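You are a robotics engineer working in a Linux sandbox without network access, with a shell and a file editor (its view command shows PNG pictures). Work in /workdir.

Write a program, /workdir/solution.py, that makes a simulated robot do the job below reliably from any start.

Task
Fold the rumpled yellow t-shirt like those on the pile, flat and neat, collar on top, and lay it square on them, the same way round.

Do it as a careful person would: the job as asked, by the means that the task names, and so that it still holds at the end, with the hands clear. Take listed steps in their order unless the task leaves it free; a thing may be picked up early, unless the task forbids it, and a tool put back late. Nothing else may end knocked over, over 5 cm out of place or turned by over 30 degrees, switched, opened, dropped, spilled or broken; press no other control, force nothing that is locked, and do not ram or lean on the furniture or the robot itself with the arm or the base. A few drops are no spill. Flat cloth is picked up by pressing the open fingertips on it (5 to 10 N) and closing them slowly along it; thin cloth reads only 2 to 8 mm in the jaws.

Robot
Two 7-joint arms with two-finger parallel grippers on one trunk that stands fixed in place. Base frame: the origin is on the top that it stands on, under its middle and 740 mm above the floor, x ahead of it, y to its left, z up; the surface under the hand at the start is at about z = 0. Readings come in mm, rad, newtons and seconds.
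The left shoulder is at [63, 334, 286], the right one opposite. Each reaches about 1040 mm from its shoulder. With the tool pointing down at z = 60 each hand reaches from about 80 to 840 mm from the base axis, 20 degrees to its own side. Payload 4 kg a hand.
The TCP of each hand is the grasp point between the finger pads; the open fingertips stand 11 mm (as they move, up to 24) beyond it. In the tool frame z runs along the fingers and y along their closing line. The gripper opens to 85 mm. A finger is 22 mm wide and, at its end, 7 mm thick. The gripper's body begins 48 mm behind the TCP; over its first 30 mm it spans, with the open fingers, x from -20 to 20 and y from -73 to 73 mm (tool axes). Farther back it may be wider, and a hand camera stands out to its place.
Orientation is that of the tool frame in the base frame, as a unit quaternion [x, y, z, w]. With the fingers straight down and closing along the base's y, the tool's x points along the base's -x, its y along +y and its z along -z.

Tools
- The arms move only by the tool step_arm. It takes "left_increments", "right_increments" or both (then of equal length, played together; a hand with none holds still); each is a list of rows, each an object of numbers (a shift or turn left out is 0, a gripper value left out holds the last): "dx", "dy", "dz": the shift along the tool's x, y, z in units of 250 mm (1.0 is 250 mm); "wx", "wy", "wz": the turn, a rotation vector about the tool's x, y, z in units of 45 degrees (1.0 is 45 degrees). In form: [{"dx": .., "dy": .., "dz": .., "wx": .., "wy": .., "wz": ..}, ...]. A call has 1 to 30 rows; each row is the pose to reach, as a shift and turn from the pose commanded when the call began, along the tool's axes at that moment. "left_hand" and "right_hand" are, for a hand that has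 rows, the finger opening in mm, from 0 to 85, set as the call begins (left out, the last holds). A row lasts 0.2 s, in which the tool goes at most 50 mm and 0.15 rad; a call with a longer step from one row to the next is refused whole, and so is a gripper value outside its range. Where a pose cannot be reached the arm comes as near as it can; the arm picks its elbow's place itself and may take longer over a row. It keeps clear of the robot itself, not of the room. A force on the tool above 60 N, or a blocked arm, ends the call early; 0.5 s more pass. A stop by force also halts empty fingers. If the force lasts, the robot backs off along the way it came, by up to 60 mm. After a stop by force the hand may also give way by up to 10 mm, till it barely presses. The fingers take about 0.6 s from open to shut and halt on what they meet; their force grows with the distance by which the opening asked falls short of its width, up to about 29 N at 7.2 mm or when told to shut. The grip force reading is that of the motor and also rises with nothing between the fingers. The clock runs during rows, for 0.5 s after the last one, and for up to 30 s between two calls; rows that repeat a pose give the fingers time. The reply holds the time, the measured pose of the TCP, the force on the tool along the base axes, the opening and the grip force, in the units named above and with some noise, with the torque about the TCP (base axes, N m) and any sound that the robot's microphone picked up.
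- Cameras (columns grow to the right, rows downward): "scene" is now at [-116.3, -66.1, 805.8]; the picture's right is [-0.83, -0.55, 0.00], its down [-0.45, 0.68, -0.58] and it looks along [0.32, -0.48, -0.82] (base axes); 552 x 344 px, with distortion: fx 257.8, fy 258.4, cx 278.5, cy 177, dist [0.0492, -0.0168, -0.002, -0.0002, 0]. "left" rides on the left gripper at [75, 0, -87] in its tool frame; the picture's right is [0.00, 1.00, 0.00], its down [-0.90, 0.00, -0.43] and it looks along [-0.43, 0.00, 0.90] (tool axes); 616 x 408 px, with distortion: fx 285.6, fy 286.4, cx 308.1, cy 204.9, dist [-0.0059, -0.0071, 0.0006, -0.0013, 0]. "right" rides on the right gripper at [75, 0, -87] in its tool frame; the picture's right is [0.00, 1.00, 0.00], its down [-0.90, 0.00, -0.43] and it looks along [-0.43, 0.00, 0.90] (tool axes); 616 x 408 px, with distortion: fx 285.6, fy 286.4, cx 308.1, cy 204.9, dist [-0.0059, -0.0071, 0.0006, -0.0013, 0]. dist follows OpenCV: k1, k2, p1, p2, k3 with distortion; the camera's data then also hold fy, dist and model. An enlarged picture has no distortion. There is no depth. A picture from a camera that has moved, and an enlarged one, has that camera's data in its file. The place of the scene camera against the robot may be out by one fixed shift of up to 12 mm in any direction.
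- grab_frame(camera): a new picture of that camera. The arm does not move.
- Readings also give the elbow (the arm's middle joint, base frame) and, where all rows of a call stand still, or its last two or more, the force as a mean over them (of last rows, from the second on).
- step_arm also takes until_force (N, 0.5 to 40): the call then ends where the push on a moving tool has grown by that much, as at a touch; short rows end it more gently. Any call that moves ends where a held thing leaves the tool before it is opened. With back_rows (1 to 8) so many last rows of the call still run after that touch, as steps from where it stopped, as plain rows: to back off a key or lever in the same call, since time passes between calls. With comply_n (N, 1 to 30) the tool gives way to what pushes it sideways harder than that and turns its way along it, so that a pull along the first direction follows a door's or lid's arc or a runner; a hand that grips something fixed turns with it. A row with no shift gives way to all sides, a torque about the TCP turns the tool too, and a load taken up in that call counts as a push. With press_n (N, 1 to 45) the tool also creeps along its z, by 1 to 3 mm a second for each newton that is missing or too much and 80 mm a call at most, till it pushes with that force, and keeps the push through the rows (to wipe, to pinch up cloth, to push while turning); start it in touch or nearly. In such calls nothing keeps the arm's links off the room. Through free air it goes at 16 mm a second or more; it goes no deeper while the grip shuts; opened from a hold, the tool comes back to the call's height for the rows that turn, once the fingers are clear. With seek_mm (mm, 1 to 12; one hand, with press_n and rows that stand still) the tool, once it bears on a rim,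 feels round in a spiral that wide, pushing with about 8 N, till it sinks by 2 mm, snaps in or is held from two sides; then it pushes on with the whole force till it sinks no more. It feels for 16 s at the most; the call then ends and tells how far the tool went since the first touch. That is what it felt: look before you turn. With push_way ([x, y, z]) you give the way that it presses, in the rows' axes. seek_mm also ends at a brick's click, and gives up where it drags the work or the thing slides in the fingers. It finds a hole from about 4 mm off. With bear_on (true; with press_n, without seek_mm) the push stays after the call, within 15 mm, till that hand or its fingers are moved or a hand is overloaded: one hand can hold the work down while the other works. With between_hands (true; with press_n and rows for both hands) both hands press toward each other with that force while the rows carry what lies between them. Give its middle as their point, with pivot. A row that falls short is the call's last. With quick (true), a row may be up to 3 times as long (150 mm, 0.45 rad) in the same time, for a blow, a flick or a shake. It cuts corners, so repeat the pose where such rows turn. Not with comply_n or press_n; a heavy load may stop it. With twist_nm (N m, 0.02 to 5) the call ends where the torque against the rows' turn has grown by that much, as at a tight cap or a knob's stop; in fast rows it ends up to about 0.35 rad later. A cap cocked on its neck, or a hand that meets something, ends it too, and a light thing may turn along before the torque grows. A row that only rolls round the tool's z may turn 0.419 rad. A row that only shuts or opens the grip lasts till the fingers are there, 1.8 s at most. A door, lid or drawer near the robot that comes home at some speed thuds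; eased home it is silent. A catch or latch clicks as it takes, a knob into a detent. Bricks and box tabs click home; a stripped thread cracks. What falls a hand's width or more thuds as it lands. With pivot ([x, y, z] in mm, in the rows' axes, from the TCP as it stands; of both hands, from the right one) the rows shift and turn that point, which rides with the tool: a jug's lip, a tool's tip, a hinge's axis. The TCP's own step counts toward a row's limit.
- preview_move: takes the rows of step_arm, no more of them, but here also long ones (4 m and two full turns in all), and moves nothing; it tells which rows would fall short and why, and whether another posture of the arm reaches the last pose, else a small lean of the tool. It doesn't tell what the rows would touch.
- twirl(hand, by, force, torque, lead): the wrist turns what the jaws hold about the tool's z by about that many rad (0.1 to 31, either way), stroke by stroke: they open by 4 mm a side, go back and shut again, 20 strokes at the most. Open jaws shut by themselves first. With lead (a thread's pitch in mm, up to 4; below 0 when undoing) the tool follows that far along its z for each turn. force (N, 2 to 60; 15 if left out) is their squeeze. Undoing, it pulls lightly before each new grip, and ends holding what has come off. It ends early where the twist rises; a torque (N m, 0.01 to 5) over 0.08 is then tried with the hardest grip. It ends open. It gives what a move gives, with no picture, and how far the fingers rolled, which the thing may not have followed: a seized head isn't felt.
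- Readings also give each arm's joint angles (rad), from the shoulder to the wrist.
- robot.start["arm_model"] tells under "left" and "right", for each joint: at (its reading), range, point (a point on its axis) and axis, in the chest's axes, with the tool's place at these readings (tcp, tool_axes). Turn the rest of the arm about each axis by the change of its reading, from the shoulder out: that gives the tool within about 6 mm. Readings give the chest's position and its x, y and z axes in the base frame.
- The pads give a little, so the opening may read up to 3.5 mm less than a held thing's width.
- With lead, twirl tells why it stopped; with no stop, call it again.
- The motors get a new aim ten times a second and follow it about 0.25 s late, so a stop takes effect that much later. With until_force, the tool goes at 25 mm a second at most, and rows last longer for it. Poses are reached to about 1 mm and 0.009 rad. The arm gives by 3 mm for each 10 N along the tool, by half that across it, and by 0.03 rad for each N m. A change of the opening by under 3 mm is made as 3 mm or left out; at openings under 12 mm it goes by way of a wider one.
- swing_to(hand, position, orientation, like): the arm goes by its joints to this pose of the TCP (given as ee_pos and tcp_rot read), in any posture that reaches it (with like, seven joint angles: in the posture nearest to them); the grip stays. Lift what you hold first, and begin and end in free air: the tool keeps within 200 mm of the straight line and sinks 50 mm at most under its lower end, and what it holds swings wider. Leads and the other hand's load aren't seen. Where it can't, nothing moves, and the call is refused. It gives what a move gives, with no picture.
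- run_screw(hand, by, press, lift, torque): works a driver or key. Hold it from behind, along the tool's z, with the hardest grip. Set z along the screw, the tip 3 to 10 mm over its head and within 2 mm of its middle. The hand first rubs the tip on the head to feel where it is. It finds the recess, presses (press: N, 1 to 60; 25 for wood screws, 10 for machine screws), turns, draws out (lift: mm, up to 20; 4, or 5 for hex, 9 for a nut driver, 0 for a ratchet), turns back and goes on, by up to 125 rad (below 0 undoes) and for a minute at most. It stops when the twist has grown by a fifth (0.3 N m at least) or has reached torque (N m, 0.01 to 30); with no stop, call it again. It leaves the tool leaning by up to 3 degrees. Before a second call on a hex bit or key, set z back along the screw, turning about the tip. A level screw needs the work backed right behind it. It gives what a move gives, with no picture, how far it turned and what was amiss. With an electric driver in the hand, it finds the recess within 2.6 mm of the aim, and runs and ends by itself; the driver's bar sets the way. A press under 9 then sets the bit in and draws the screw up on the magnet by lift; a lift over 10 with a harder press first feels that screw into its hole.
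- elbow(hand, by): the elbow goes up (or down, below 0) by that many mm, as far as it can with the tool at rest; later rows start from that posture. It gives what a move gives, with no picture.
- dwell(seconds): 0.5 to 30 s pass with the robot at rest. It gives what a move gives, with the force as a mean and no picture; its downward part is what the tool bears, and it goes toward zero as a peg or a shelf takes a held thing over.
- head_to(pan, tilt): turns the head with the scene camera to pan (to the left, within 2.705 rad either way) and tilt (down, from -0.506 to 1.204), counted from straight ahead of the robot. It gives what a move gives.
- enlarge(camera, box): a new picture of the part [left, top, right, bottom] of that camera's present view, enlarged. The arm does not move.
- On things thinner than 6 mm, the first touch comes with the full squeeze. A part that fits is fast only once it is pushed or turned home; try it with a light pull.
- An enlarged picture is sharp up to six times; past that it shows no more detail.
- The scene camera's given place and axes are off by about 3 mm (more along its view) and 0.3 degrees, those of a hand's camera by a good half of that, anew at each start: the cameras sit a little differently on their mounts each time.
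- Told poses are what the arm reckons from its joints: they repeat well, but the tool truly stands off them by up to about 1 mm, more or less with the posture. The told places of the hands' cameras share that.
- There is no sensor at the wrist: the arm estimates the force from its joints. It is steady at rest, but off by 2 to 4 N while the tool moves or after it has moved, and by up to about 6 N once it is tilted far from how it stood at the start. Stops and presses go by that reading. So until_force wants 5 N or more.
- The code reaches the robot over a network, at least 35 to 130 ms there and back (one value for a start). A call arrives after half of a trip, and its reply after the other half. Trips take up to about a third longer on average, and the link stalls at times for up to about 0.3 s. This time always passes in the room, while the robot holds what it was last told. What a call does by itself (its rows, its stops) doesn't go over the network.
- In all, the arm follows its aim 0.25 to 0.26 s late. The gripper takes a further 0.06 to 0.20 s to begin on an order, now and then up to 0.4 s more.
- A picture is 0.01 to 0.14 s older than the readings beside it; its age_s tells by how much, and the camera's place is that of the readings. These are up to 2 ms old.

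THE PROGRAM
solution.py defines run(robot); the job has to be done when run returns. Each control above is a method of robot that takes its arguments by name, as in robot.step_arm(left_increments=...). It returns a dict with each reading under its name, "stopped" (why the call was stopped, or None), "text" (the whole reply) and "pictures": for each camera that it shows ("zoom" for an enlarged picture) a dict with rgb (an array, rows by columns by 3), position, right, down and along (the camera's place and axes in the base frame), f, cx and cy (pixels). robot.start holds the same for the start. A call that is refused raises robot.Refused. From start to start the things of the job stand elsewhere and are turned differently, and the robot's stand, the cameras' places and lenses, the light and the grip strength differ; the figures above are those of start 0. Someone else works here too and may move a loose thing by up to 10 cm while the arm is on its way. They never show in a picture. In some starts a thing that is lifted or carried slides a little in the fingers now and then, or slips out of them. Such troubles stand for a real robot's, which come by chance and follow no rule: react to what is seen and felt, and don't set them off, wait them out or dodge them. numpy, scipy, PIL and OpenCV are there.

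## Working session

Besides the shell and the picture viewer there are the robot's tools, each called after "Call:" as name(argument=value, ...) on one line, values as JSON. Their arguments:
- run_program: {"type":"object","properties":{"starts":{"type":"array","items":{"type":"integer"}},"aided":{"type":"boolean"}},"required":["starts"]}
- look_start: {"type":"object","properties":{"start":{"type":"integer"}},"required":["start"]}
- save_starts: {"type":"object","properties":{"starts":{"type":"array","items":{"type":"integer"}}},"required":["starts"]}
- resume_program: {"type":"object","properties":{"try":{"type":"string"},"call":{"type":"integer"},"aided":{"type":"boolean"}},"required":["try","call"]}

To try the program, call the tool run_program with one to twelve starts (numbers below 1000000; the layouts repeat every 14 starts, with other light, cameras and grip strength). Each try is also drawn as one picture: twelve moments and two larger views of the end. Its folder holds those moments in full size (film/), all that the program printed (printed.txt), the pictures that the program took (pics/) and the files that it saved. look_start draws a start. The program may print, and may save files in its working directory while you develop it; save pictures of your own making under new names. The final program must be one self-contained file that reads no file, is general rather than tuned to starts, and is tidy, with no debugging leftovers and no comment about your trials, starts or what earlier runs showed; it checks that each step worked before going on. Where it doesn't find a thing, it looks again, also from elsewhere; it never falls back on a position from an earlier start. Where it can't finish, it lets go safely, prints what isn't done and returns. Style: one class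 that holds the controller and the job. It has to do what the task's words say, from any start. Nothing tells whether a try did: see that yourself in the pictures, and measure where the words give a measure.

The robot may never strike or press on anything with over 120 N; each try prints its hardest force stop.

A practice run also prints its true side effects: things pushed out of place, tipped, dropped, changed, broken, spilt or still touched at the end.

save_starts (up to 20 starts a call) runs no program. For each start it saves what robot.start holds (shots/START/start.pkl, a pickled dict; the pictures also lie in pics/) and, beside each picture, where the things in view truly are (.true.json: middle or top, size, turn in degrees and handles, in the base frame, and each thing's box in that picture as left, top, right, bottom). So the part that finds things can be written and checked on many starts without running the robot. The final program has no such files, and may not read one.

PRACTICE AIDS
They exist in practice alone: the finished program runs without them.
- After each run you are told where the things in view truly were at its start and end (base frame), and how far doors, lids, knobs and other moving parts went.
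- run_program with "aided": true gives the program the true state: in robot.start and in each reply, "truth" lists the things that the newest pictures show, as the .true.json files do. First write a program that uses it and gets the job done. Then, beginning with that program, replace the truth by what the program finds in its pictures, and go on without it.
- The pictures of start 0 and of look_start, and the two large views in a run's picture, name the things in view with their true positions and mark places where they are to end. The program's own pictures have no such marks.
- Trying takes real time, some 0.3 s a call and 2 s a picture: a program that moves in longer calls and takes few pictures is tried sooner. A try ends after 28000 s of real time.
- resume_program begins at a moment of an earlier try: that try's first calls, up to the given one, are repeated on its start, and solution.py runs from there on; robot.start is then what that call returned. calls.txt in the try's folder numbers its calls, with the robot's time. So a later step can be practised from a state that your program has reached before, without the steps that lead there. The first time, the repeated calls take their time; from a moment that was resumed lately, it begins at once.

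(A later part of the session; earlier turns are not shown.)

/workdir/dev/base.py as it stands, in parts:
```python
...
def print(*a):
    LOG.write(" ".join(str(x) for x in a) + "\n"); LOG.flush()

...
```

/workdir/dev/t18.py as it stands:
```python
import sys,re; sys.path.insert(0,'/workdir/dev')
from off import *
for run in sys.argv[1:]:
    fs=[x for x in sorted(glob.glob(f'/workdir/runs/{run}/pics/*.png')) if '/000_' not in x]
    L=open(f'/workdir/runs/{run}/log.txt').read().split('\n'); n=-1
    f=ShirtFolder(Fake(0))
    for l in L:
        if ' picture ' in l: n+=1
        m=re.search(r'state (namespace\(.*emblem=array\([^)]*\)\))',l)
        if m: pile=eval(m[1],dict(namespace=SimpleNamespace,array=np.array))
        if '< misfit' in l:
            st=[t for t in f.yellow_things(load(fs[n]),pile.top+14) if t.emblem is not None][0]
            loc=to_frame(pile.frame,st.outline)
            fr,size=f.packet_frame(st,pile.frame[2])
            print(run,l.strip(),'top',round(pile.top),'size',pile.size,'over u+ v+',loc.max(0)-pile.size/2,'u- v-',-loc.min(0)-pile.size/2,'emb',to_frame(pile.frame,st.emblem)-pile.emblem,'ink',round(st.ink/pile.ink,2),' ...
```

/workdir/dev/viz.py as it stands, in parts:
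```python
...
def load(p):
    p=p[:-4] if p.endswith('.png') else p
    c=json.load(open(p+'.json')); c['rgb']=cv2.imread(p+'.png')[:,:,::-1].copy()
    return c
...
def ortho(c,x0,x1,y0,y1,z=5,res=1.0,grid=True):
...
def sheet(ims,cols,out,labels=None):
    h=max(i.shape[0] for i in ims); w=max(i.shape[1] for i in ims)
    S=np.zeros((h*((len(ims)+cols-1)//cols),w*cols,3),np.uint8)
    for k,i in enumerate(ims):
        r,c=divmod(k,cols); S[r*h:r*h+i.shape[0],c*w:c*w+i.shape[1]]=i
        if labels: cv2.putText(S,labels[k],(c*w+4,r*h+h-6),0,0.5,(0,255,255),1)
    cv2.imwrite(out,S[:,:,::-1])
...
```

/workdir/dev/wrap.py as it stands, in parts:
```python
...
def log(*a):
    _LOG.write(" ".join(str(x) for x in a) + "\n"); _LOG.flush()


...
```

```bash
cd /workdir; for s in 42 46 48; do echo "=== $s"; grep -B7 -E 'TROUBLE in (pinch|push) something' runs/035_start$s/log.txt | cut -c1-360; done
```

```text
=== 42
  #84 [204.3] swin 0 {'hand': 'left'} |l [234, 270, 540] F=[-0.6, -1.2, -0.4] w=40.5 g=0.0 j=[0.6, -0.4, -0.0, 1.4, 0.2, 1.9, 0.7] 
  #85 [208.9] swin 0 {'hand': 'right'} |r [219, -237, 540] F=[-0.7, -1.6, -0.4] w=85.3 g=0.1 j=[0.6, -0.5, 0.0, 1.5, 0.1, 1.8, 1.3] 
  #86 [210.4] step 4 {'quick': True, 'left_hand': 26.0, 'right_hand': 26.0} |l [358, 231, 490] F=[0.1, -0.9, -0.8] w=26.5 g=0.0 j=[0.6, 0.0, 0.2, 1.2, -0.0, 1.9, 0.9] |r [511, -64, 490] F=[0.8, -0.9, 0.6] w=25.6 g=0.2 j=[0.6, 0.4, 0.0, 0.8, 0.2, 1.7, 1.4] 
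  #87 [212.8] step 9 {} |l [358, 231, 108] F=[-0.5, 0.0, 0.1] w=26.5 g=0.0 j=[0.5, 0.3, 0.2, 2.2, -0.1, 0.6, 1.0] |r [517, -62, 108] F=[0.2, -1.4, 1.3] w=25.6 g=0.1 j=[0.6, 0.7, -0.0, 1.5, 0.1, 1.0, 1.3] 
  #88 [213.7] step 2 {} |l [358, 231, 84] F=[0.0, -0.4, 0.6] w=26.5 g=0.0 j=[0.5, 0.4, 0.2, 2.3, -0.2, 0.5, 1.0] |r [516, -62, 84] F=[1.0, -1.4, 1.2] w=25.6 g=0.0 j=[0.6, 0.8, -0.0, 1.5, 0.1, 0.9, 1.3] 
  #89 [215.7] step 8 {'until_force': 9} |l [358, 231, 57] F=[-0.8, -0.1, 0.1] w=26.5 g=0.1 j=[0.4, 0.5, 0.2, 2.3, -0.2, 0.4, 1.1] |r [517, -62, 64] F=[-1.3, -2.1, 1.1] w=25.6 g=0.1 j=[0.6, 0.8, -0.0, 1.5, 0.1, 0.8, 1.3] STOPPED stopped in row 5 (right hand): the force on the tool changed by as much as was asked; the commanded pose now lies on the row's line,
    NOTE ["stopped in row 5 (right hand): the force on the tool changed by as much as was asked; the commanded pose now lies on the row's line, as far along as the tool got"]
  TROUBLE in pinch something is in the way of the fingers
=== 46
  #71 [182.5] swin 0 {'hand': 'left'} |l [146, 166, 540] F=[-0.2, -0.1, 0.5] w=85.3 g=0.0 j=[0.7, -0.4, 0.0, 1.4, -0.2, 1.9, 0.5] 
  #72 [187.0] swin 0 {'hand': 'right'} |r [220, -238, 540] F=[-0.8, -1.6, -0.5] w=85.3 g=0.0 j=[0.9, -0.4, -0.0, 1.4, 0.2, 1.9, 0.3] 
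  #73 [189.4] step 3 {'quick': True, 'left_hand': 38.0, 'right_hand': 38.0} |l [177, 101, 490] F=[-0.6, 0.8, 0.5] w=38.5 g=0.1 j=[0.7, -0.1, -0.3, 1.4, -0.0, 1.9, 0.3] |r [414, -133, 490] F=[-2.1, -2.1, -1.5] w=38.0 g=0.0 j=[0.8, 0.1, 0.2, 1.3, 0.2, 1.6, 0.4] 
  #74 [192.4] step 9 {} |l [176, 101, 108] F=[-1.0, -0.4, 1.3] w=38.5 g=0.0 j=[0.8, 0.3, -0.3, 2.4, 0.2, 0.5, 0.0] |r [416, -140, 108] F=[-0.8, -1.3, 1.4] w=38.0 g=0.0 j=[-0.2, 0.5, -0.6, 2.3, -0.2, 0.1, 0.9] 
  #75 [193.5] step 2 {} |l [176, 101, 84] F=[0.0, 0.2, 0.7] w=38.5 g=0.1 j=[0.9, 0.4, -0.3, 2.4, 0.2, 0.4, -0.1] |r [415, -139, 84] F=[-1.4, -1.1, 1.5] w=38.0 g=0.1 j=[-0.1, 0.5, -0.5, 2.3, -0.2, 0.1, 0.9] 
  #76 [195.6] step 8 {'until_force': 9} |l [177, 100, 55] F=[-0.4, -0.5, -0.5] w=38.5 g=0.0 j=[0.9, 0.5, -0.2, 2.4, 0.3, 0.4, -0.1] |r [416, -138, 60] F=[-1.3, -0.6, 1.8] w=38.0 g=0.1 j=[0.1, 0.6, -0.4, 2.2, -0.1, 0.1, 0.8] STOPPED stopped in row 6 (right hand): the force on the tool changed by as much as was asked; the commanded pose now lies on the row's l
    NOTE ["stopped in row 6 (right hand): the force on the tool changed by as much as was asked; the commanded pose now lies on the row's line, as far along as the tool got"]
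  TROUBLE in pinch something is in the way of the fingers
--
  #223 [562.7] swin 0 {'hand': 'left'} |l [124, 157, 541] F=[1.1, 0.4, -0.9] w=40.3 g=0.0 j=[0.9, -0.4, 0.0, 1.4, -0.2, 1.9, 2.6] 
  #224 [568.2] swin 0 {'hand': 'right'} |r [192, -202, 540] F=[-2.4, -1.5, 1.0] w=85.3 g=0.1 j=[1.1, -0.4, 0.0, 1.5, 0.2, 1.8, 1.7] 
  #225 [569.6] step 4 {'quick': True, 'left_hand': 26.0, 'right_hand': 26.0} |l [140, 105, 490] F=[-0.7, 0.1, 0.9] w=26.5 g=0.1 j=[0.9, -0.2, -0.1, 1.5, -0.1, 1.8, 2.5] |r [430, 24, 491] F=[-1.4, -0.8, 0.2] w=25.5 g=0.0 j=[1.1, 0.3, 0.4, 1.0, -0.0, 1.6, 2.0] 
  #226 [572.1] step 9 {} |l [139, 103, 108] F=[0.3, -0.1, 2.8] w=26.5 g=0.1 j=[1.2, 0.2, -0.1, 2.5, 0.2, 0.4, 2.1] |r [426, 32, 108] F=[-0.5, -2.2, -1.1] w=25.5 g=0.0 j=[1.3, 0.7, 0.4, 1.7, 0.5, 0.7, 1.3] 
  #227 [573.0] step 2 {} |l [140, 102, 84] F=[-0.8, -0.2, 1.5] w=26.5 g=0.0 j=[1.2, 0.3, -0.1, 2.5, 0.1, 0.3, 2.2] |r [426, 33, 84] F=[-0.8, -0.9, -1.9] w=25.5 g=0.0 j=[1.3, 0.8, 0.4, 1.7, 0.5, 0.7, 1.3] 
  #228 [575.8] step 8 {'until_force': 9} |l [141, 102, 55] F=[-0.9, -0.7, 0.3] w=26.5 g=0.0 j=[1.1, 0.4, -0.1, 2.5, 0.1, 0.3, 2.2] |r [426, 33, 58] F=[-4.1, -1.6, -0.3] w=25.5 g=0.0 j=[1.2, 0.8, 0.2, 1.7, 0.7, 0.7, 1.1] STOPPED stopped in row 6 (right hand): the force on the tool changed by as much as was asked; the commanded pose now lies on the row's line,
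    NOTE ["stopped in row 6 (right hand): the force on the tool changed by as much as was asked; the commanded pose now lies on the row's line, as far along as the tool got"]
  TROUBLE in pinch something is in the way of the fingers
--
  #258 [661.1] swin 0 {'hand': 'left'} |l [109, 153, 540] F=[1.6, 1.0, 1.1] w=40.0 g=0.1 j=[1.0, -0.4, 0.0, 1.4, -0.2, 1.9, -0.7] 
  #259 [668.7] swin 0 {'hand': 'right'} |r [203, -214, 540] F=[-1.9, 0.8, 1.3] w=85.3 g=0.0 j=[0.2, -0.4, -0.0, 1.4, -0.3, 1.9, 2.4] 
  #260 [670.9] step 3 {'quick': True, 'left_hand': 26.0, 'right_hand': 26.0} |l [121, 109, 490] F=[-0.7, -0.1, 1.8] w=26.0 g=0.1 j=[1.0, -0.3, -0.1, 1.5, -0.1, 1.8, -0.7] |r [443, -14, 491] F=[-0.9, -0.3, -0.9] w=26.8 g=0.1 j=[0.4, 0.4, -0.4, 0.9, 0.2, 1.7, 1.9] 
  #261 [674.1] step 9 {} |l [122, 105, 108] F=[-0.8, -0.3, 0.9] w=26.0 g=0.1 j=[1.1, 0.3, -0.2, 2.4, -0.0, 0.5, -0.8] |r [437, -7, 108] F=[-2.0, -0.4, -1.2] w=26.8 g=0.2 j=[0.9, 0.7, -0.2, 1.8, 0.9, 0.9, 1.0] 
  #262 [675.0] step 2 {} |l [122, 104, 84] F=[-0.8, -0.3, 1.4] w=26.0 g=0.1 j=[1.0, 0.3, -0.2, 2.4, 0.0, 0.4, -0.8] |r [437, -7, 84] F=[-2.4, -1.6, 0.2] w=26.8 g=0.1 j=[0.9, 0.7, -0.2, 1.8, 0.9, 0.8, 1.0] 
  #263 [677.3] step 8 {'until_force': 9} |l [123, 105, 52] F=[0.4, 0.1, -0.8] w=26.0 g=0.0 j=[1.0, 0.5, -0.2, 2.4, 0.0, 0.3, -0.8] |r [437, -5, 56] F=[-3.2, -1.4, -0.5] w=26.8 g=0.1 j=[0.9, 0.8, -0.1, 1.8, 0.9, 0.8, 0.9] STOPPED stopped in row 6 (right hand): the force on the tool changed by as much as was asked; the commanded pose now lies on the row's line
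    NOTE ["stopped in row 6 (right hand): the force on the tool changed by as much as was asked; the commanded pose now lies on the row's line, as far along as the tool got"]
  TROUBLE in pinch something is in the way of the fingers
=== 48
  #433 [994.2] swin 0 {'hand': 'left'} |l [194, 205, 540] F=[-1.2, -1.7, 0.6] w=84.8 g=0.1 j=[1.0, -0.4, -0.0, 1.5, 0.2, 1.8, -1.6] 
  #434 [1001.5] swin 0 {'hand': 'right'} |r [236, -273, 540] F=[0.1, -1.0, -0.3] w=85.2 g=0.1 j=[0.6, -0.4, 0.0, 1.4, 0.2, 1.9, 2.3] 
  #435 [1003.3] step 3 {'quick': True, 'left_hand': 38.0, 'right_hand': 38.0} |l [359, 61, 490] F=[-0.4, -1.1, 1.4] w=38.0 g=0.1 j=[0.9, 0.2, 0.3, 1.1, -0.2, 1.8, -1.3] |r [528, -181, 490] F=[1.2, 0.6, 1.4] w=38.4 g=0.0 j=[0.5, 0.2, 0.2, 1.0, 0.0, 1.6, 2.5] 
  #436 [1005.9] step 9 {} |l [358, 58, 108] F=[-0.7, 0.7, 1.0] w=38.0 g=0.1 j=[0.9, 0.5, 0.3, 2.0, -0.2, 0.7, -1.2] |r [525, -179, 108] F=[-1.4, 2.3, 0.4] w=38.4 g=0.1 j=[0.7, 0.5, 0.3, 2.0, 0.3, 0.3, 2.1] 
  #437 [1006.9] step 2 {} |l [358, 58, 84] F=[-1.0, 2.2, 1.5] w=38.0 g=0.0 j=[0.9, 0.5, 0.3, 2.0, -0.2, 0.7, -1.2] |r [526, -180, 84] F=[-0.8, 2.6, -0.2] w=38.4 g=0.0 j=[0.7, 0.6, 0.3, 2.0, 0.3, 0.2, 2.1] 
  #438 [1009.0] step 8 {'until_force': 9} |l [358, 57, 56] F=[-0.7, 0.8, -0.6] w=38.0 g=0.0 j=[0.9, 0.6, 0.2, 2.0, -0.2, 0.6, -1.2] |r [526, -180, 60] F=[0.1, 1.2, 1.2] w=38.4 g=0.1 j=[0.6, 0.6, 0.3, 2.0, 0.3, 0.2, 2.1] STOPPED stopped in row 5 (right hand): the force on the tool changed by as much as was asked; the commanded pose now lies on the row's line,
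    NOTE ["stopped in row 5 (right hand): the force on the tool changed by as much as was asked; the commanded pose now lies on the row's line, as far along as the tool got"]
  TROUBLE in pinch something is in the way of the fingers
```

```bash
cd /workdir; export OMP_NUM_THREADS=1; rm -f v/s.png; python3 dev/stackv.py 6 035_start{42,44,45,47,48,49,50,51,52,53}; python3 -c "
import cv2; im=cv2.imread('/workdir/v/s.png'); print(im.shape); cv2.imwrite('/workdir/v/s.png',cv2.resize(im,None,fx=0.75,fy=0.75,interpolation=cv2.INTER_AREA))"; python3 dev/t18.py 035_start{42,44,45,47,48,49,50,51,52,53}
```

```text
(3040, 1920, 3)
035_start42 < misfit 11.56 top 34 size [184.49 222.4 ] over u+ v+ [-2.17 11.46] u- v- [ 8.18 -6.21] emb [-7.08 27.53] ink 1.03 sq 0.89 [191. 227.]
035_start44 < misfit 28.36 top 40 size [183.98 220.57] over u+ v+ [2.69 3.  ] u- v- [12.27 28.51] emb [-23.89 -29.86] ink 0.93 sq 0.9 [192.05 249.75]
035_start45 < misfit 17.26 top 37 size [184.68 224.08] over u+ v+ [ 2.29 17.08] u- v- [2.84 7.81] emb [-9.65 23.72] ink 0.98 sq 0.91 [190.47 248.24]
035_start47 < misfit 12.00 top 38 size [183.49 222.37] over u+ v+ [-2.42  4.28] u- v- [-2.32 12.14] emb [-15.16  -9.29] ink 0.98 sq 0.91 [178.75 240.  ]
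035_start48 < misfit 11.60 top 33 size [184.14 224.41] over u+ v+ [11.63 11.23] u- v- [ 7.86 -0.55] emb [-10.56  27.44] ink 0.97 sq 0.92 [205.39 232.98]
035_start49 < misfit 10.02 top 34 size [186.71 224.79] over u+ v+ [-2.72  9.94] u- v- [7.3  6.79] emb [-10.96   9.91] ink 0.91 sq 0.9 [191.78 242.73]
035_start50 < misfit 13.57 top 34 size [185.93 226.47] over u+ v+ [13.41  6.61] u- v- [10.64 -2.92] emb [-9.13 26.08] ink 1.07 sq 0.9 [210.44 230.53]
035_start50 < misfit 19.04 top 34 size [185.93 226.47] over u+ v+ [9.09 8.73] u- v- [19.    2.78] emb [-19.65  18.59] ink 1.0 sq 0.92 [215. 239.]
035_start51 < misfit 7.19 top 35 size [184.54 224.45] over u+ v+ [7.36 2.82] u- v- [-1.38  6.59] emb [-4.31  9.98] ink 1.02 sq 0.91 [189.52 232.66]
035_start51 < misfit 6.77 top 35 size [184.54 224.45] over u+ v+ [-0.21  4.45] u- v- [6.66 0.5 ] emb [-14.48  12.11] ink 0.98 sq 0.9 [193. 229.]
035_start52 < misfit 6.27 top 38 size [184.62 224.57] over u+ v+ [ 6.3  -1.04] u- v- [ 1.04 -0.69] emb [-0.67 15.84] ink 0.98 sq 0.89 [192.71 222.87]
035_start53 < misfit 13.22 top 32 size [184.41 222.65] over u+ v+ [1.19 0.84] u- v- [12.88 -4.1 ] emb [-15.68   8.89] ink 1.0 sq 0.89 [199. 219.]
035_start53 < misfit 9.80 top 32 size [184.41 222.65] over u+ v+ [-0.14 -6.33] u- v- [ 9.81 -4.3 ] emb [-1.55 14.52] ink 1.02 sq 0.92 [195. 213.]
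```

View /workdir/v/s.png

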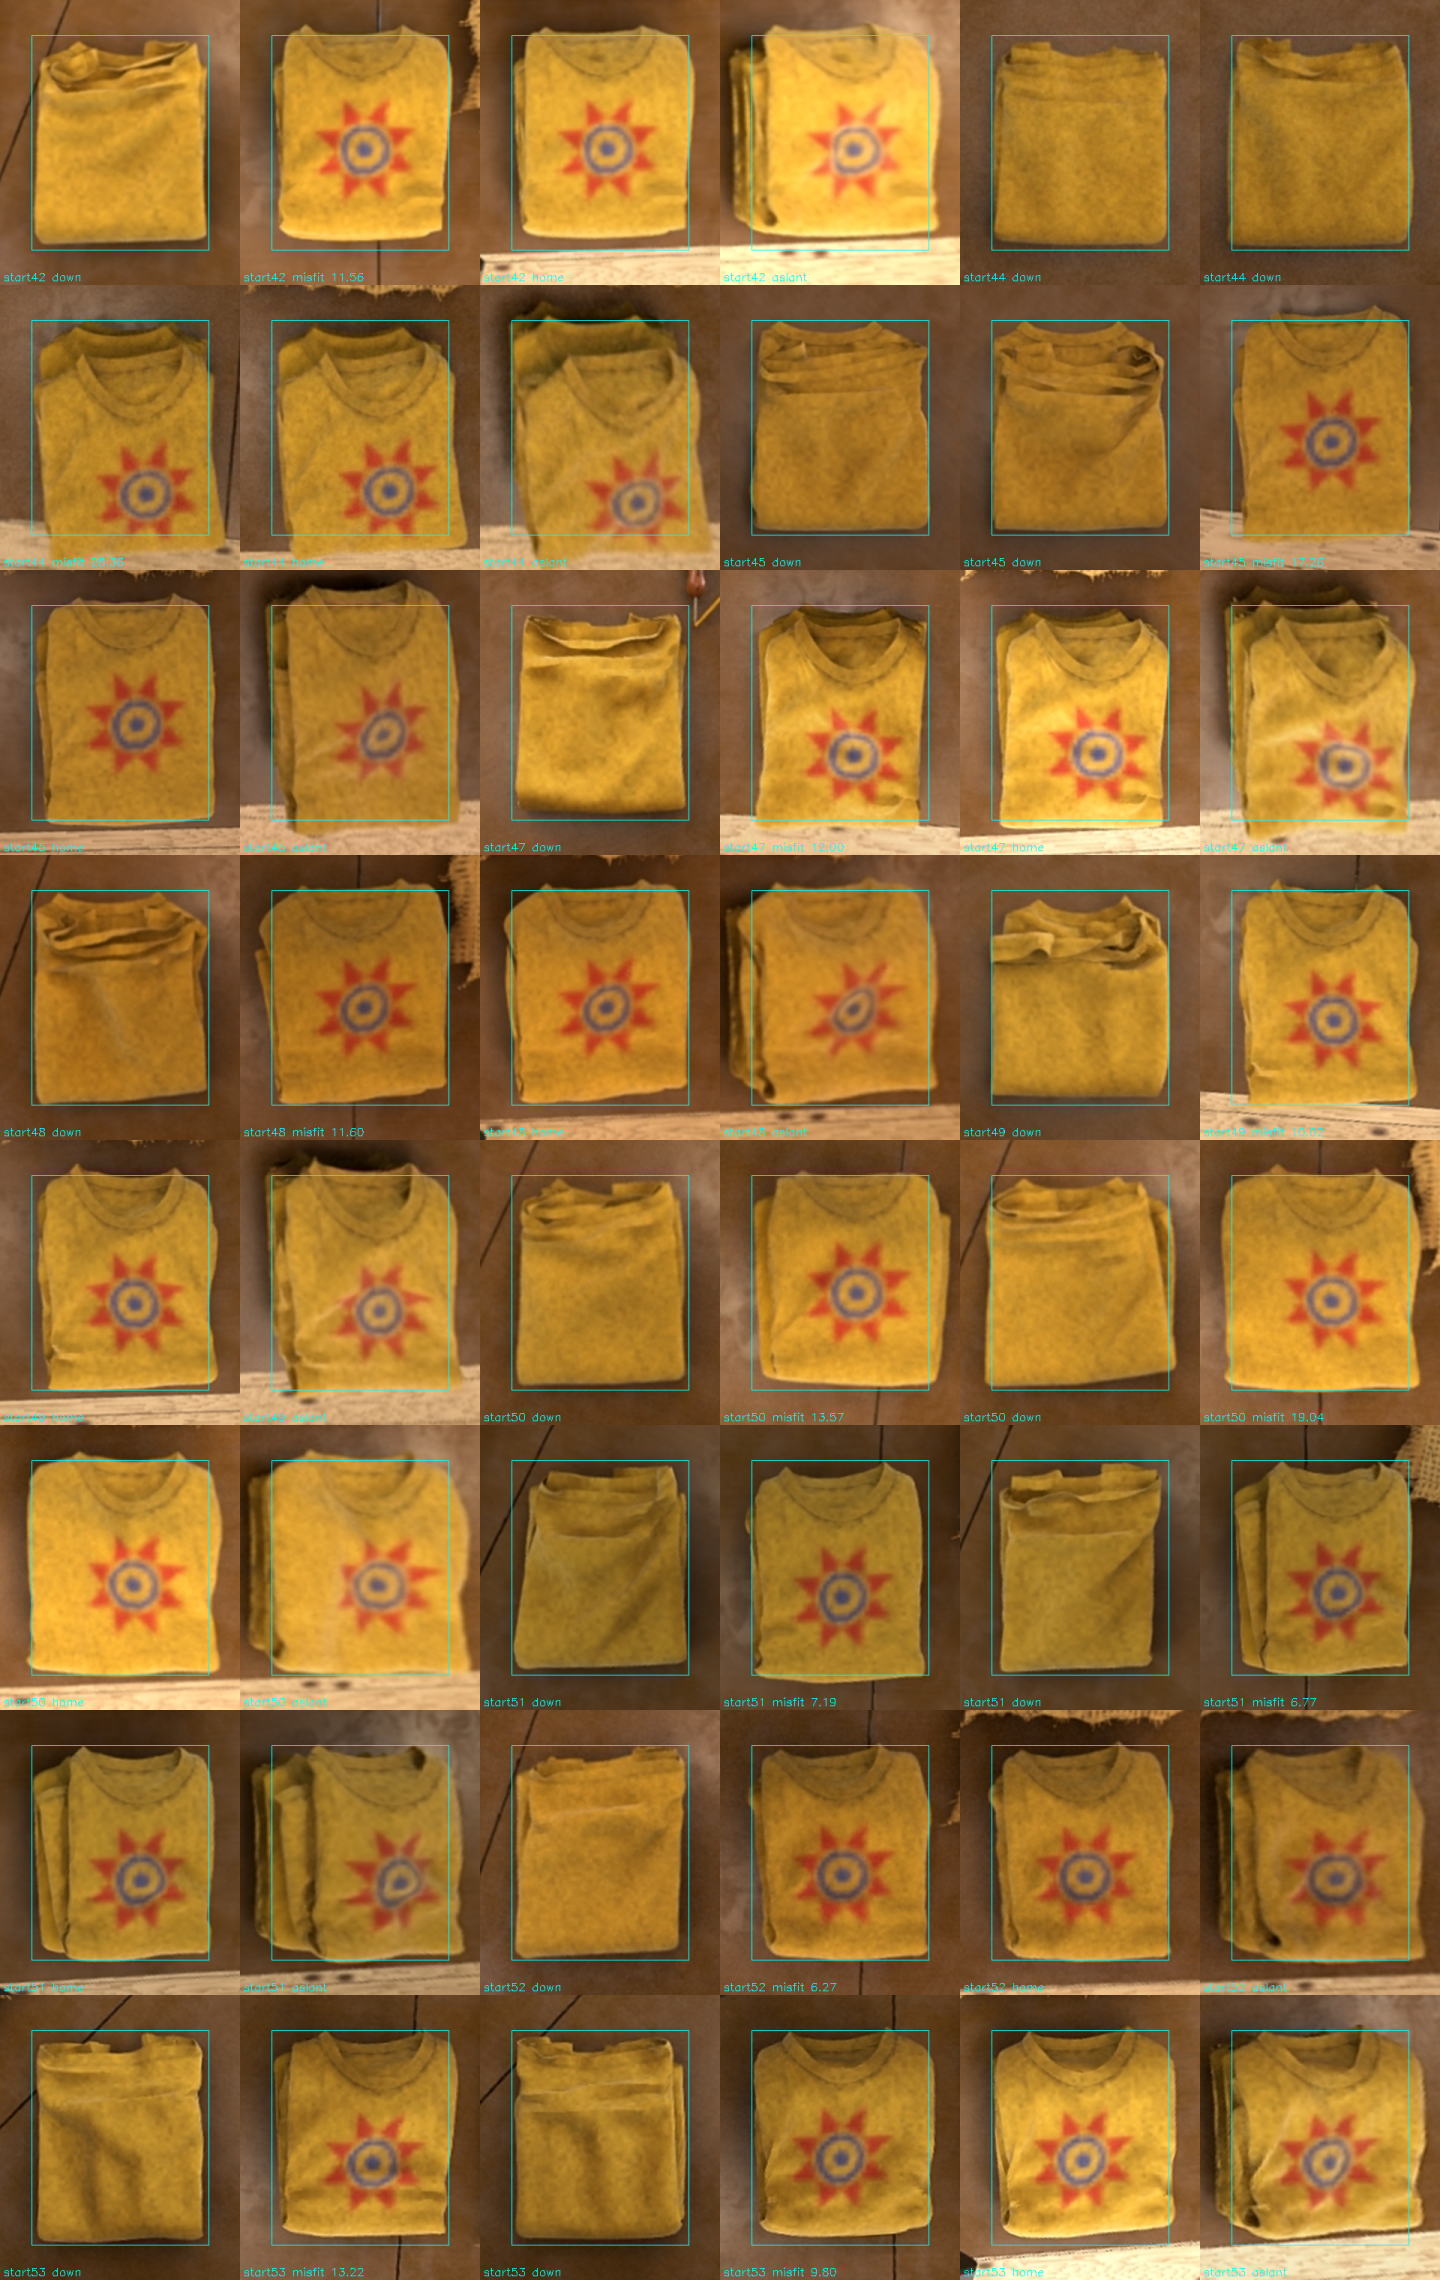

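```bash
cd /workdir; tail -22 runs/035_start46/log.txt | cut -c1-380; echo; for s in 50 51 52; do echo "=== $s"; grep -B9 -E 'TROUBLE in pinch an arm' runs/035_start$s/log.txt | grep -v -E 'swin' | cut -c1-330; done; grep -A3 '> choose_route' runs/035_start43/log.txt | cut -c1-300;  grep -h '   state' runs/035_*/log.txt | grep -v None | awk -F'\\)\\) ' '{print $NF}' | uniq
```

```text
  #259 [668.7] swin 0 {'hand': 'right'} |r [203, -214, 540] F=[-1.9, 0.8, 1.3] w=85.3 g=0.0 j=[0.2, -0.4, -0.0, 1.4, -0.3, 1.9, 2.4] 
  #260 [670.9] step 3 {'quick': True, 'left_hand': 26.0, 'right_hand': 26.0} |l [121, 109, 490] F=[-0.7, -0.1, 1.8] w=26.0 g=0.1 j=[1.0, -0.3, -0.1, 1.5, -0.1, 1.8, -0.7] |r [443, -14, 491] F=[-0.9, -0.3, -0.9] w=26.8 g=0.1 j=[0.4, 0.4, -0.4, 0.9, 0.2, 1.7, 1.9] 
  #261 [674.1] step 9 {} |l [122, 105, 108] F=[-0.8, -0.3, 0.9] w=26.0 g=0.1 j=[1.1, 0.3, -0.2, 2.4, -0.0, 0.5, -0.8] |r [437, -7, 108] F=[-2.0, -0.4, -1.2] w=26.8 g=0.2 j=[0.9, 0.7, -0.2, 1.8, 0.9, 0.9, 1.0] 
  #262 [675.0] step 2 {} |l [122, 104, 84] F=[-0.8, -0.3, 1.4] w=26.0 g=0.1 j=[1.0, 0.3, -0.2, 2.4, 0.0, 0.4, -0.8] |r [437, -7, 84] F=[-2.4, -1.6, 0.2] w=26.8 g=0.1 j=[0.9, 0.7, -0.2, 1.8, 0.9, 0.8, 1.0] 
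  #263 [677.3] step 8 {'until_force': 9} |l [123, 105, 52] F=[0.4, 0.1, -0.8] w=26.0 g=0.0 j=[1.0, 0.5, -0.2, 2.4, 0.0, 0.3, -0.8] |r [437, -5, 56] F=[-3.2, -1.4, -0.5] w=26.8 g=0.1 j=[0.9, 0.8, -0.1, 1.8, 0.9, 0.8, 0.9] STOPPED stopped in row 6 (right hand): the force on the tool changed by as much as was asked; the commanded pose now lies on the row's line, as far along as th
    NOTE ["stopped in row 6 (right hand): the force on the tool changed by as much as was asked; the commanded pose now lies on the row's line, as far along as the tool got"]
  TROUBLE in pinch something is in the way of the fingers
  TROUBLE in fold something is in the way of the fingers
  TROUBLE in fold_sides something is in the way of the fingers
  TROUBLE in attempt something is in the way of the fingers
[677s 3093r] > let_go ()
  #264 [678.4] step 2 {'left_hand': 40.0, 'right_hand': 40.0} |l [123, 105, 52] F=[0.4, 0.1, -0.8] w=40.0 g=0.1 j=[1.0, 0.5, -0.2, 2.4, 0.0, 0.3, -0.8] |r [437, -7, 56] F=[-4.1, -3.4, 0.5] w=39.5 g=0.1 j=[0.9, 0.8, -0.1, 1.8, 0.9, 0.7, 0.9] 
  #265 [683.7] step 17 {} |l [110, 150, 540] F=[-0.6, -0.5, -1.4] w=40.0 g=0.1 j=[1.1, -0.4, 0.0, 1.4, -0.1, 1.9, -0.7] |r [205, -216, 541] F=[-1.7, -0.3, 0.8] w=39.5 g=0.1 j=[0.0, -0.4, -0.0, 1.4, -0.3, 1.9, 2.5] 
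[684s 3150r] > return_pile ()
  #266 [688.9] swin 0 {'hand': 'left'} |l [217, 437, 540] F=[1.5, -0.8, 0.5] w=40.0 g=0.0 j=[-0.6, -0.4, 0.0, 1.5, -0.0, 1.8, 0.0] 
  #267 [696.7] swin 0 {'hand': 'right'} |r [242, -385, 540] F=[-2.2, -0.7, -1.5] w=39.5 g=0.1 j=[-0.3, -0.4, 0.0, 1.5, 0.0, 1.8, 0.0] 
  #268 [698.2] step 2 {'quick': True, 'right_hand': 85.0} |r [290, -400, 400] F=[-1.7, -1.6, -1.7] w=85.3 g=0.0 j=[-0.3, -0.7, 0.0, 2.2, -0.0, 0.9, 0.0] 
  #269 [698.9] step 1 {} |r [290, -400, 400] F=[-1.6, -1.6, -1.6] w=85.3 g=0.1 j=[-0.3, -0.7, 0.0, 2.2, -0.0, 0.9, 0.0] 
  #270 picture {'camera': 'right'}
    TRUTH [[-16, -146, 11], [116, 123, 8], [451, 58, 6], [260, -295, 1]] [423, -176, 2] 0.92 26.0
  #271 [700.4] step 2 {'quick': True} |r [242, -386, 540] F=[-1.8, -1.8, 0.3] w=85.3 g=0.0 j=[-0.3, -0.5, 0.0, 1.5, 0.0, 1.8, 0.0] 
END 3246.8560767173767

=== 50
  #82 [217.3] step 7 {} |l [68, 137, 100] F=[-0.4, 2.1, -2.8] w=32.0 g=0.1 j=[1.3, 0.2, -0.4, 2.5, 0.4, 0.5, -2.5] |r [343, 244, 96] F=[-0.2, 0.6, -1.3] w=32.4 g=0.0 j=[1.0, 1.2, -0.2, 0.6, 0.1, 1.6, 2.4] 
    NOTE ['left hand out of reach, approached as far as the arm can: row 1 (row 1: joint 4 at its end (1 is at the shoulder); short by 3.0 mm and 0.035 rad)']
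  #83 [218.4] dwel  {'seconds': 0.5} 
  #84 [219.5] step 6 {} |l [70, 137, 99] F=[0.3, 1.0, -1.6] w=32.0 g=0.0 j=[1.2, 0.3, -0.6, 2.5, 0.5, 0.5, -2.6] |r [344, 244, 85] F=[-0.3, -0.6, -0.7] w=32.4 g=0.0 j=[1.0, 1.2, -0.2, 0.6, 0.1, 1.6, 2.4] 
    NOTE ['left hand out of reach, approached as far as the arm can: row 1 (row 1: joint 4 at its end (1 is at the shoulder); short by 12.0 mm and 0.122 rad)']
  #85 [220.6] dwel  {'seconds': 0.5} 
  #86 [221.5] step 6 {} |l [70, 137, 99] F=[-0.8, 1.2, -2.1] w=32.0 g=0.1 j=[1.0, 0.3, -0.7, 2.5, 0.6, 0.5, -2.6] |r [343, 245, 75] F=[0.5, -0.4, -0.7] w=32.4 g=0.1 j=[1.0, 1.2, -0.2, 0.5, 0.1, 1.6, 2.4] 
    NOTE ['left hand out of reach, approached as far as the arm can: row 1 (row 1: joint 4 at its end (1 is at the shoulder); short by 12.0 mm and 0.122 rad)']
  #87 [222.8] dwel  {'seconds': 0.5} 
  TROUBLE in pinch an arm was held up
=== 51
  #82 [215.9] step 8 {} |l [72, 143, 97] F=[-1.2, 1.2, 0.2] w=32.4 g=0.1 j=[1.1, 0.3, -0.8, 2.5, 0.7, 0.6, -2.8] |r [350, 251, 89] F=[-2.8, 0.2, 1.5] w=32.0 g=0.1 j=[1.0, 1.2, -0.2, 0.6, 0.1, 1.5, 2.4] 
    NOTE ['left hand out of reach, approached as far as the arm can: row 2 (row 2: joint 4 at its end (1 is at the shoulder); short by 10.0 mm and 0.122 rad)']
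  #83 [216.9] dwel  {'seconds': 0.5} 
  #84 [217.8] step 7 {} |l [73, 143, 97] F=[0.6, 1.4, -0.8] w=32.4 g=0.0 j=[0.9, 0.4, -0.9, 2.5, 0.8, 0.6, -2.9] |r [350, 250, 80] F=[-1.3, 0.1, 1.3] w=32.0 g=0.1 j=[1.0, 1.2, -0.2, 0.6, 0.1, 1.5, 2.4] 
    NOTE ['left hand out of reach, approached as far as the arm can: row 1 (row 1: joint 4 at its end (1 is at the shoulder); short by 10.0 mm and 0.122 rad)']
  #85 [218.9] dwel  {'seconds': 0.5} 
  #86 [219.8] step 7 {} |l [73, 142, 96] F=[0.8, 2.8, 0.9] w=32.4 g=0.1 j=[0.8, 0.5, -1.2, 2.5, 0.9, 0.7, -3.1] |r [350, 251, 72] F=[-0.6, -0.3, 1.3] w=32.0 g=0.1 j=[1.0, 1.2, -0.2, 0.6, 0.1, 1.5, 2.4] 
    NOTE ['left hand out of reach, approached as far as the arm can: row 1 (row 1: joint 4, 7 at its end (1 is at the shoulder); short by 9.0 mm and 0.105 rad)']
  #87 [220.9] dwel  {'seconds': 0.5} 
  TROUBLE in pinch an arm was held up
=== 52
  #237 [546.7] step 9 {} |l [153, 56, 299] F=[0.1, 0.3, -0.1] w=32.4 g=0.0 j=[0.9, -0.0, -0.3, 1.9, -0.0, 1.3, -2.0] |r [408, 147, 274] F=[1.8, -0.1, -0.7] w=31.6 g=0.1 j=[1.1, 0.7, 0.5, 0.9, -0.3, 1.5, 2.3] 
    NOTE ['left hand out of reach, approached as far as the arm can: row 5 (row 5: the arm would meet the other arm; short by 21.0 mm and 0.0 rad)']
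  #238 [547.9] dwel  {'seconds': 0.5} 
  #239 [548.7] step 5 {} |l [153, 57, 293] F=[0.5, 0.0, -1.7] w=32.4 g=0.2 j=[0.9, -0.0, -0.3, 1.9, -0.0, 1.2, -2.0] |r [407, 148, 274] F=[2.6, -0.7, -0.6] w=31.6 g=0.0 j=[1.1, 0.7, 0.5, 0.9, -0.3, 1.5, 2.3] 
    NOTE ['left hand out of reach, approached as far as the arm can: row 1 (row 1: the arm would meet the other arm; short by 16.0 mm and 0.0 rad)']
  #240 [549.8] dwel  {'seconds': 0.5} 
  #241 [551.0] step 5 {} |l [153, 56, 268] F=[-1.9, -0.7, 0.4] w=32.4 g=0.1 j=[0.9, 0.0, -0.3, 2.0, 0.0, 1.2, -2.1] |r [408, 147, 232] F=[1.2, -0.6, 0.5] w=31.6 g=0.2 j=[1.1, 0.7, 0.4, 1.0, -0.3, 1.4, 2.3] 
    NOTE ['left hand out of reach, approached as far as the arm can: row 2 (row 2: the arm would meet the other arm; short by 33.0 mm and 0.0 rad)']
  #242 [552.1] dwel  {'seconds': 0.5} 
  TROUBLE in pinch an arm was held up
--
  #366 [862.1] step 9 {} |l [80, 162, 103] F=[-1.2, 0.7, 1.9] w=32.4 g=0.0 j=[1.6, 0.3, -0.4, 2.5, 0.6, 0.7, -2.9] |r [358, 244, 99] F=[0.3, -0.6, -1.1] w=32.1 g=0.0 j=[1.0, 1.2, -0.3, 0.6, 0.1, 1.6, 2.3] 
    NOTE ['left hand out of reach, approached as far as the arm can: row 1 (row 1: joint 4 at its end (1 is at the shoulder); short by 4.0 mm and 0.052 rad)']
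  #367 [863.2] dwel  {'seconds': 0.5} 
  #368 [864.0] step 8 {} |l [80, 162, 103] F=[-0.6, 0.0, 1.7] w=32.4 g=0.2 j=[1.5, 0.3, -0.5, 2.5, 0.7, 0.7, -2.9] |r [358, 244, 91] F=[0.6, -1.0, 1.7] w=32.1 g=0.0 j=[1.0, 1.2, -0.3, 0.6, 0.1, 1.6, 2.4] 
    NOTE ['left hand out of reach, approached as far as the arm can: row 1 (row 1: joint 4 at its end (1 is at the shoulder); short by 9.0 mm and 0.122 rad)']
  #369 [865.1] dwel  {'seconds': 0.5} 
  #370 [866.1] step 8 {} |l [81, 162, 102] F=[-1.1, 0.0, 1.8] w=32.4 g=0.1 j=[1.4, 0.3, -0.7, 2.5, 0.7, 0.7, -3.0] |r [358, 244, 83] F=[2.0, -1.9, -0.7] w=32.1 g=0.0 j=[1.0, 1.2, -0.3, 0.5, 0.1, 1.6, 2.4] 
    NOTE ['left hand out of reach, approached as far as the arm can: row 1 (row 1: joint 4 at its end (1 is at the shoulder); short by 9.0 mm and 0.122 rad)']
  #371 [867.2] dwel  {'seconds': 0.5} 
  TROUBLE in pinch an arm was held up
[828s 3247r] > choose_route ({area=35620.00 box=((303.24, -52.99), (181.92, 212.13), 29.90) middle=[300.3  -46.84] squareness=0.92 ink=0.00}, dict)
  TROUBLE in choose_route the pile cannot be brought within reach of both hands
  TROUBLE in stack the pile cannot be brought within reach of both hands
  TROUBLE in attempt the pile cannot be brought within reach of both hands
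[230.   200.    -1.25] [308.   0.]
[152.   216.    -1.06] [300.  10.]
[168.    -8.     0.69] [396. 128.]
[184.     8.     0.56] [396. 128.]
[56.   -8.   -0.44] [258.  -4.]
[198.  232.   -0.5] [398. 130.]
[216.   216.    -1.25] [312.   0.]
[182.   32.    0.5] [396. 130.]
[200.   200.    -1.19] [304.   6.]
[200.   208.    -1.19] [304.  -2.]
[214.   216.    -1.25] [306.   0.]
[198.   200.    -0.81] [356.   8.]
```

```bash
cd /workdir; export OMP_NUM_THREADS=1; rm -f v/s.png; cat > dev/t20.py <<'P'
import sys,re; sys.path.insert(0,'/workdir/dev')
from viz import *
ims=[]
for run,k,pt in (('035_start42',4,(517,-62)),('035_start46',10,(426,33)),('035_start46',12,(437,-5)),('035_start46',3,(416,-138))):
    fs=[x for x in sorted(glob.glob(f'/workdir/runs/{run}/pics/*.png')) if '000_' not in x]
    L=open(f'/workdir/runs/{run}/log.txt').read().split('\n'); n=-1; hits=[]
    for l in L:
        if ' picture ' in l: n+=1
        if '< find_shirt' in l: hits.append(n)
    room=cv2.imread(f'/workdir/runs/{run}/room.png',0).astype(float)-128
    x,y=pt; H=200; r=0.8
    for z in (5,50):
        im=ortho(load(fs[hits[k-1]]),x-H,x+H,y-H,y+H,z=z,res=r).copy()
        for c in cv2.findContours((room>0).astype(np.uint8),cv2.RETR_LIST,cv2.CHAIN_APPROX_NONE)[0]:
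            P=c[:,0]*2+[-250,-1000]
            cv2.polylines(im,[np.int32(np.c_[(y+H-P[:,1])/r,(x+H-P[:,0])/r])],True,(0,255,255),1)
        cv2.circle(im,(250,250),4,(255,0,0),-1); ims.append(im)
    print(run,room[(y+1000)//2,(x+250)//2], load(fs[hits[k-1]])['position'])
sheet(ims,4,'/workdir/v/s.png')
P
python3 dev/t20.py; python3 - <<'P'
import json
t=json.load(open('/workdir/shots/0/pics/000_scene.true.json'))['things']
for o in t: print({k:v for k,v in o.items() if k!='box'})
P
```

```text
035_start42 47.0 [220.8, -114.6, 651.5]
035_start46 25.0 [210.5, -96.0, 648.5]
035_start46 36.0 [231.5, -102.3, 645.5]
035_start46 34.0 [234.0, 124.6, 652.3]
{'name': 'yellow t-shirt', 'centre': [379.0, -457.0, 26.0], 'corners': [[289.0, -357.0, 7.0], [335.0, -563.0, 8.0], [487.0, -503.0, 5.0], [455.0, -390.0, 23.0]], 'top_z': 73.0, 'own_corners': [[362.0, -449.0, 1.0], [391.0, -510.0, 1.0], [409.0, -547.0, 5.0], [321.0, -378.0, 1.0]], 'lies_open': 0.24, 'neck': [369.0, -572.0, 1.0]}
{'name': 'heart practice frame', 'centre': [681.0, -187.0, 25.0], 'size': [284.0, 292.0, 50.0], 'yaw': 90.0, 'tilt': 0, 'foot_top_z': [0.0, 50.0]}
{'name': 'leaf practice frame', 'centre': [678.0, 139.0, 25.0], 'size': [286.0, 290.0, 50.0], 'yaw': 90.0, 'tilt': 0, 'foot_top_z': [0.0, 50.0]}
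{'name': 'folded yellow t-shirt', 'centre': [682.0, -485.0, 31.0], 'size': [189.0, 229.0, 21.0], 'yaw': 1.0, 'tilt': 0, 'foot_top_z': [21.0, 42.0]}
```

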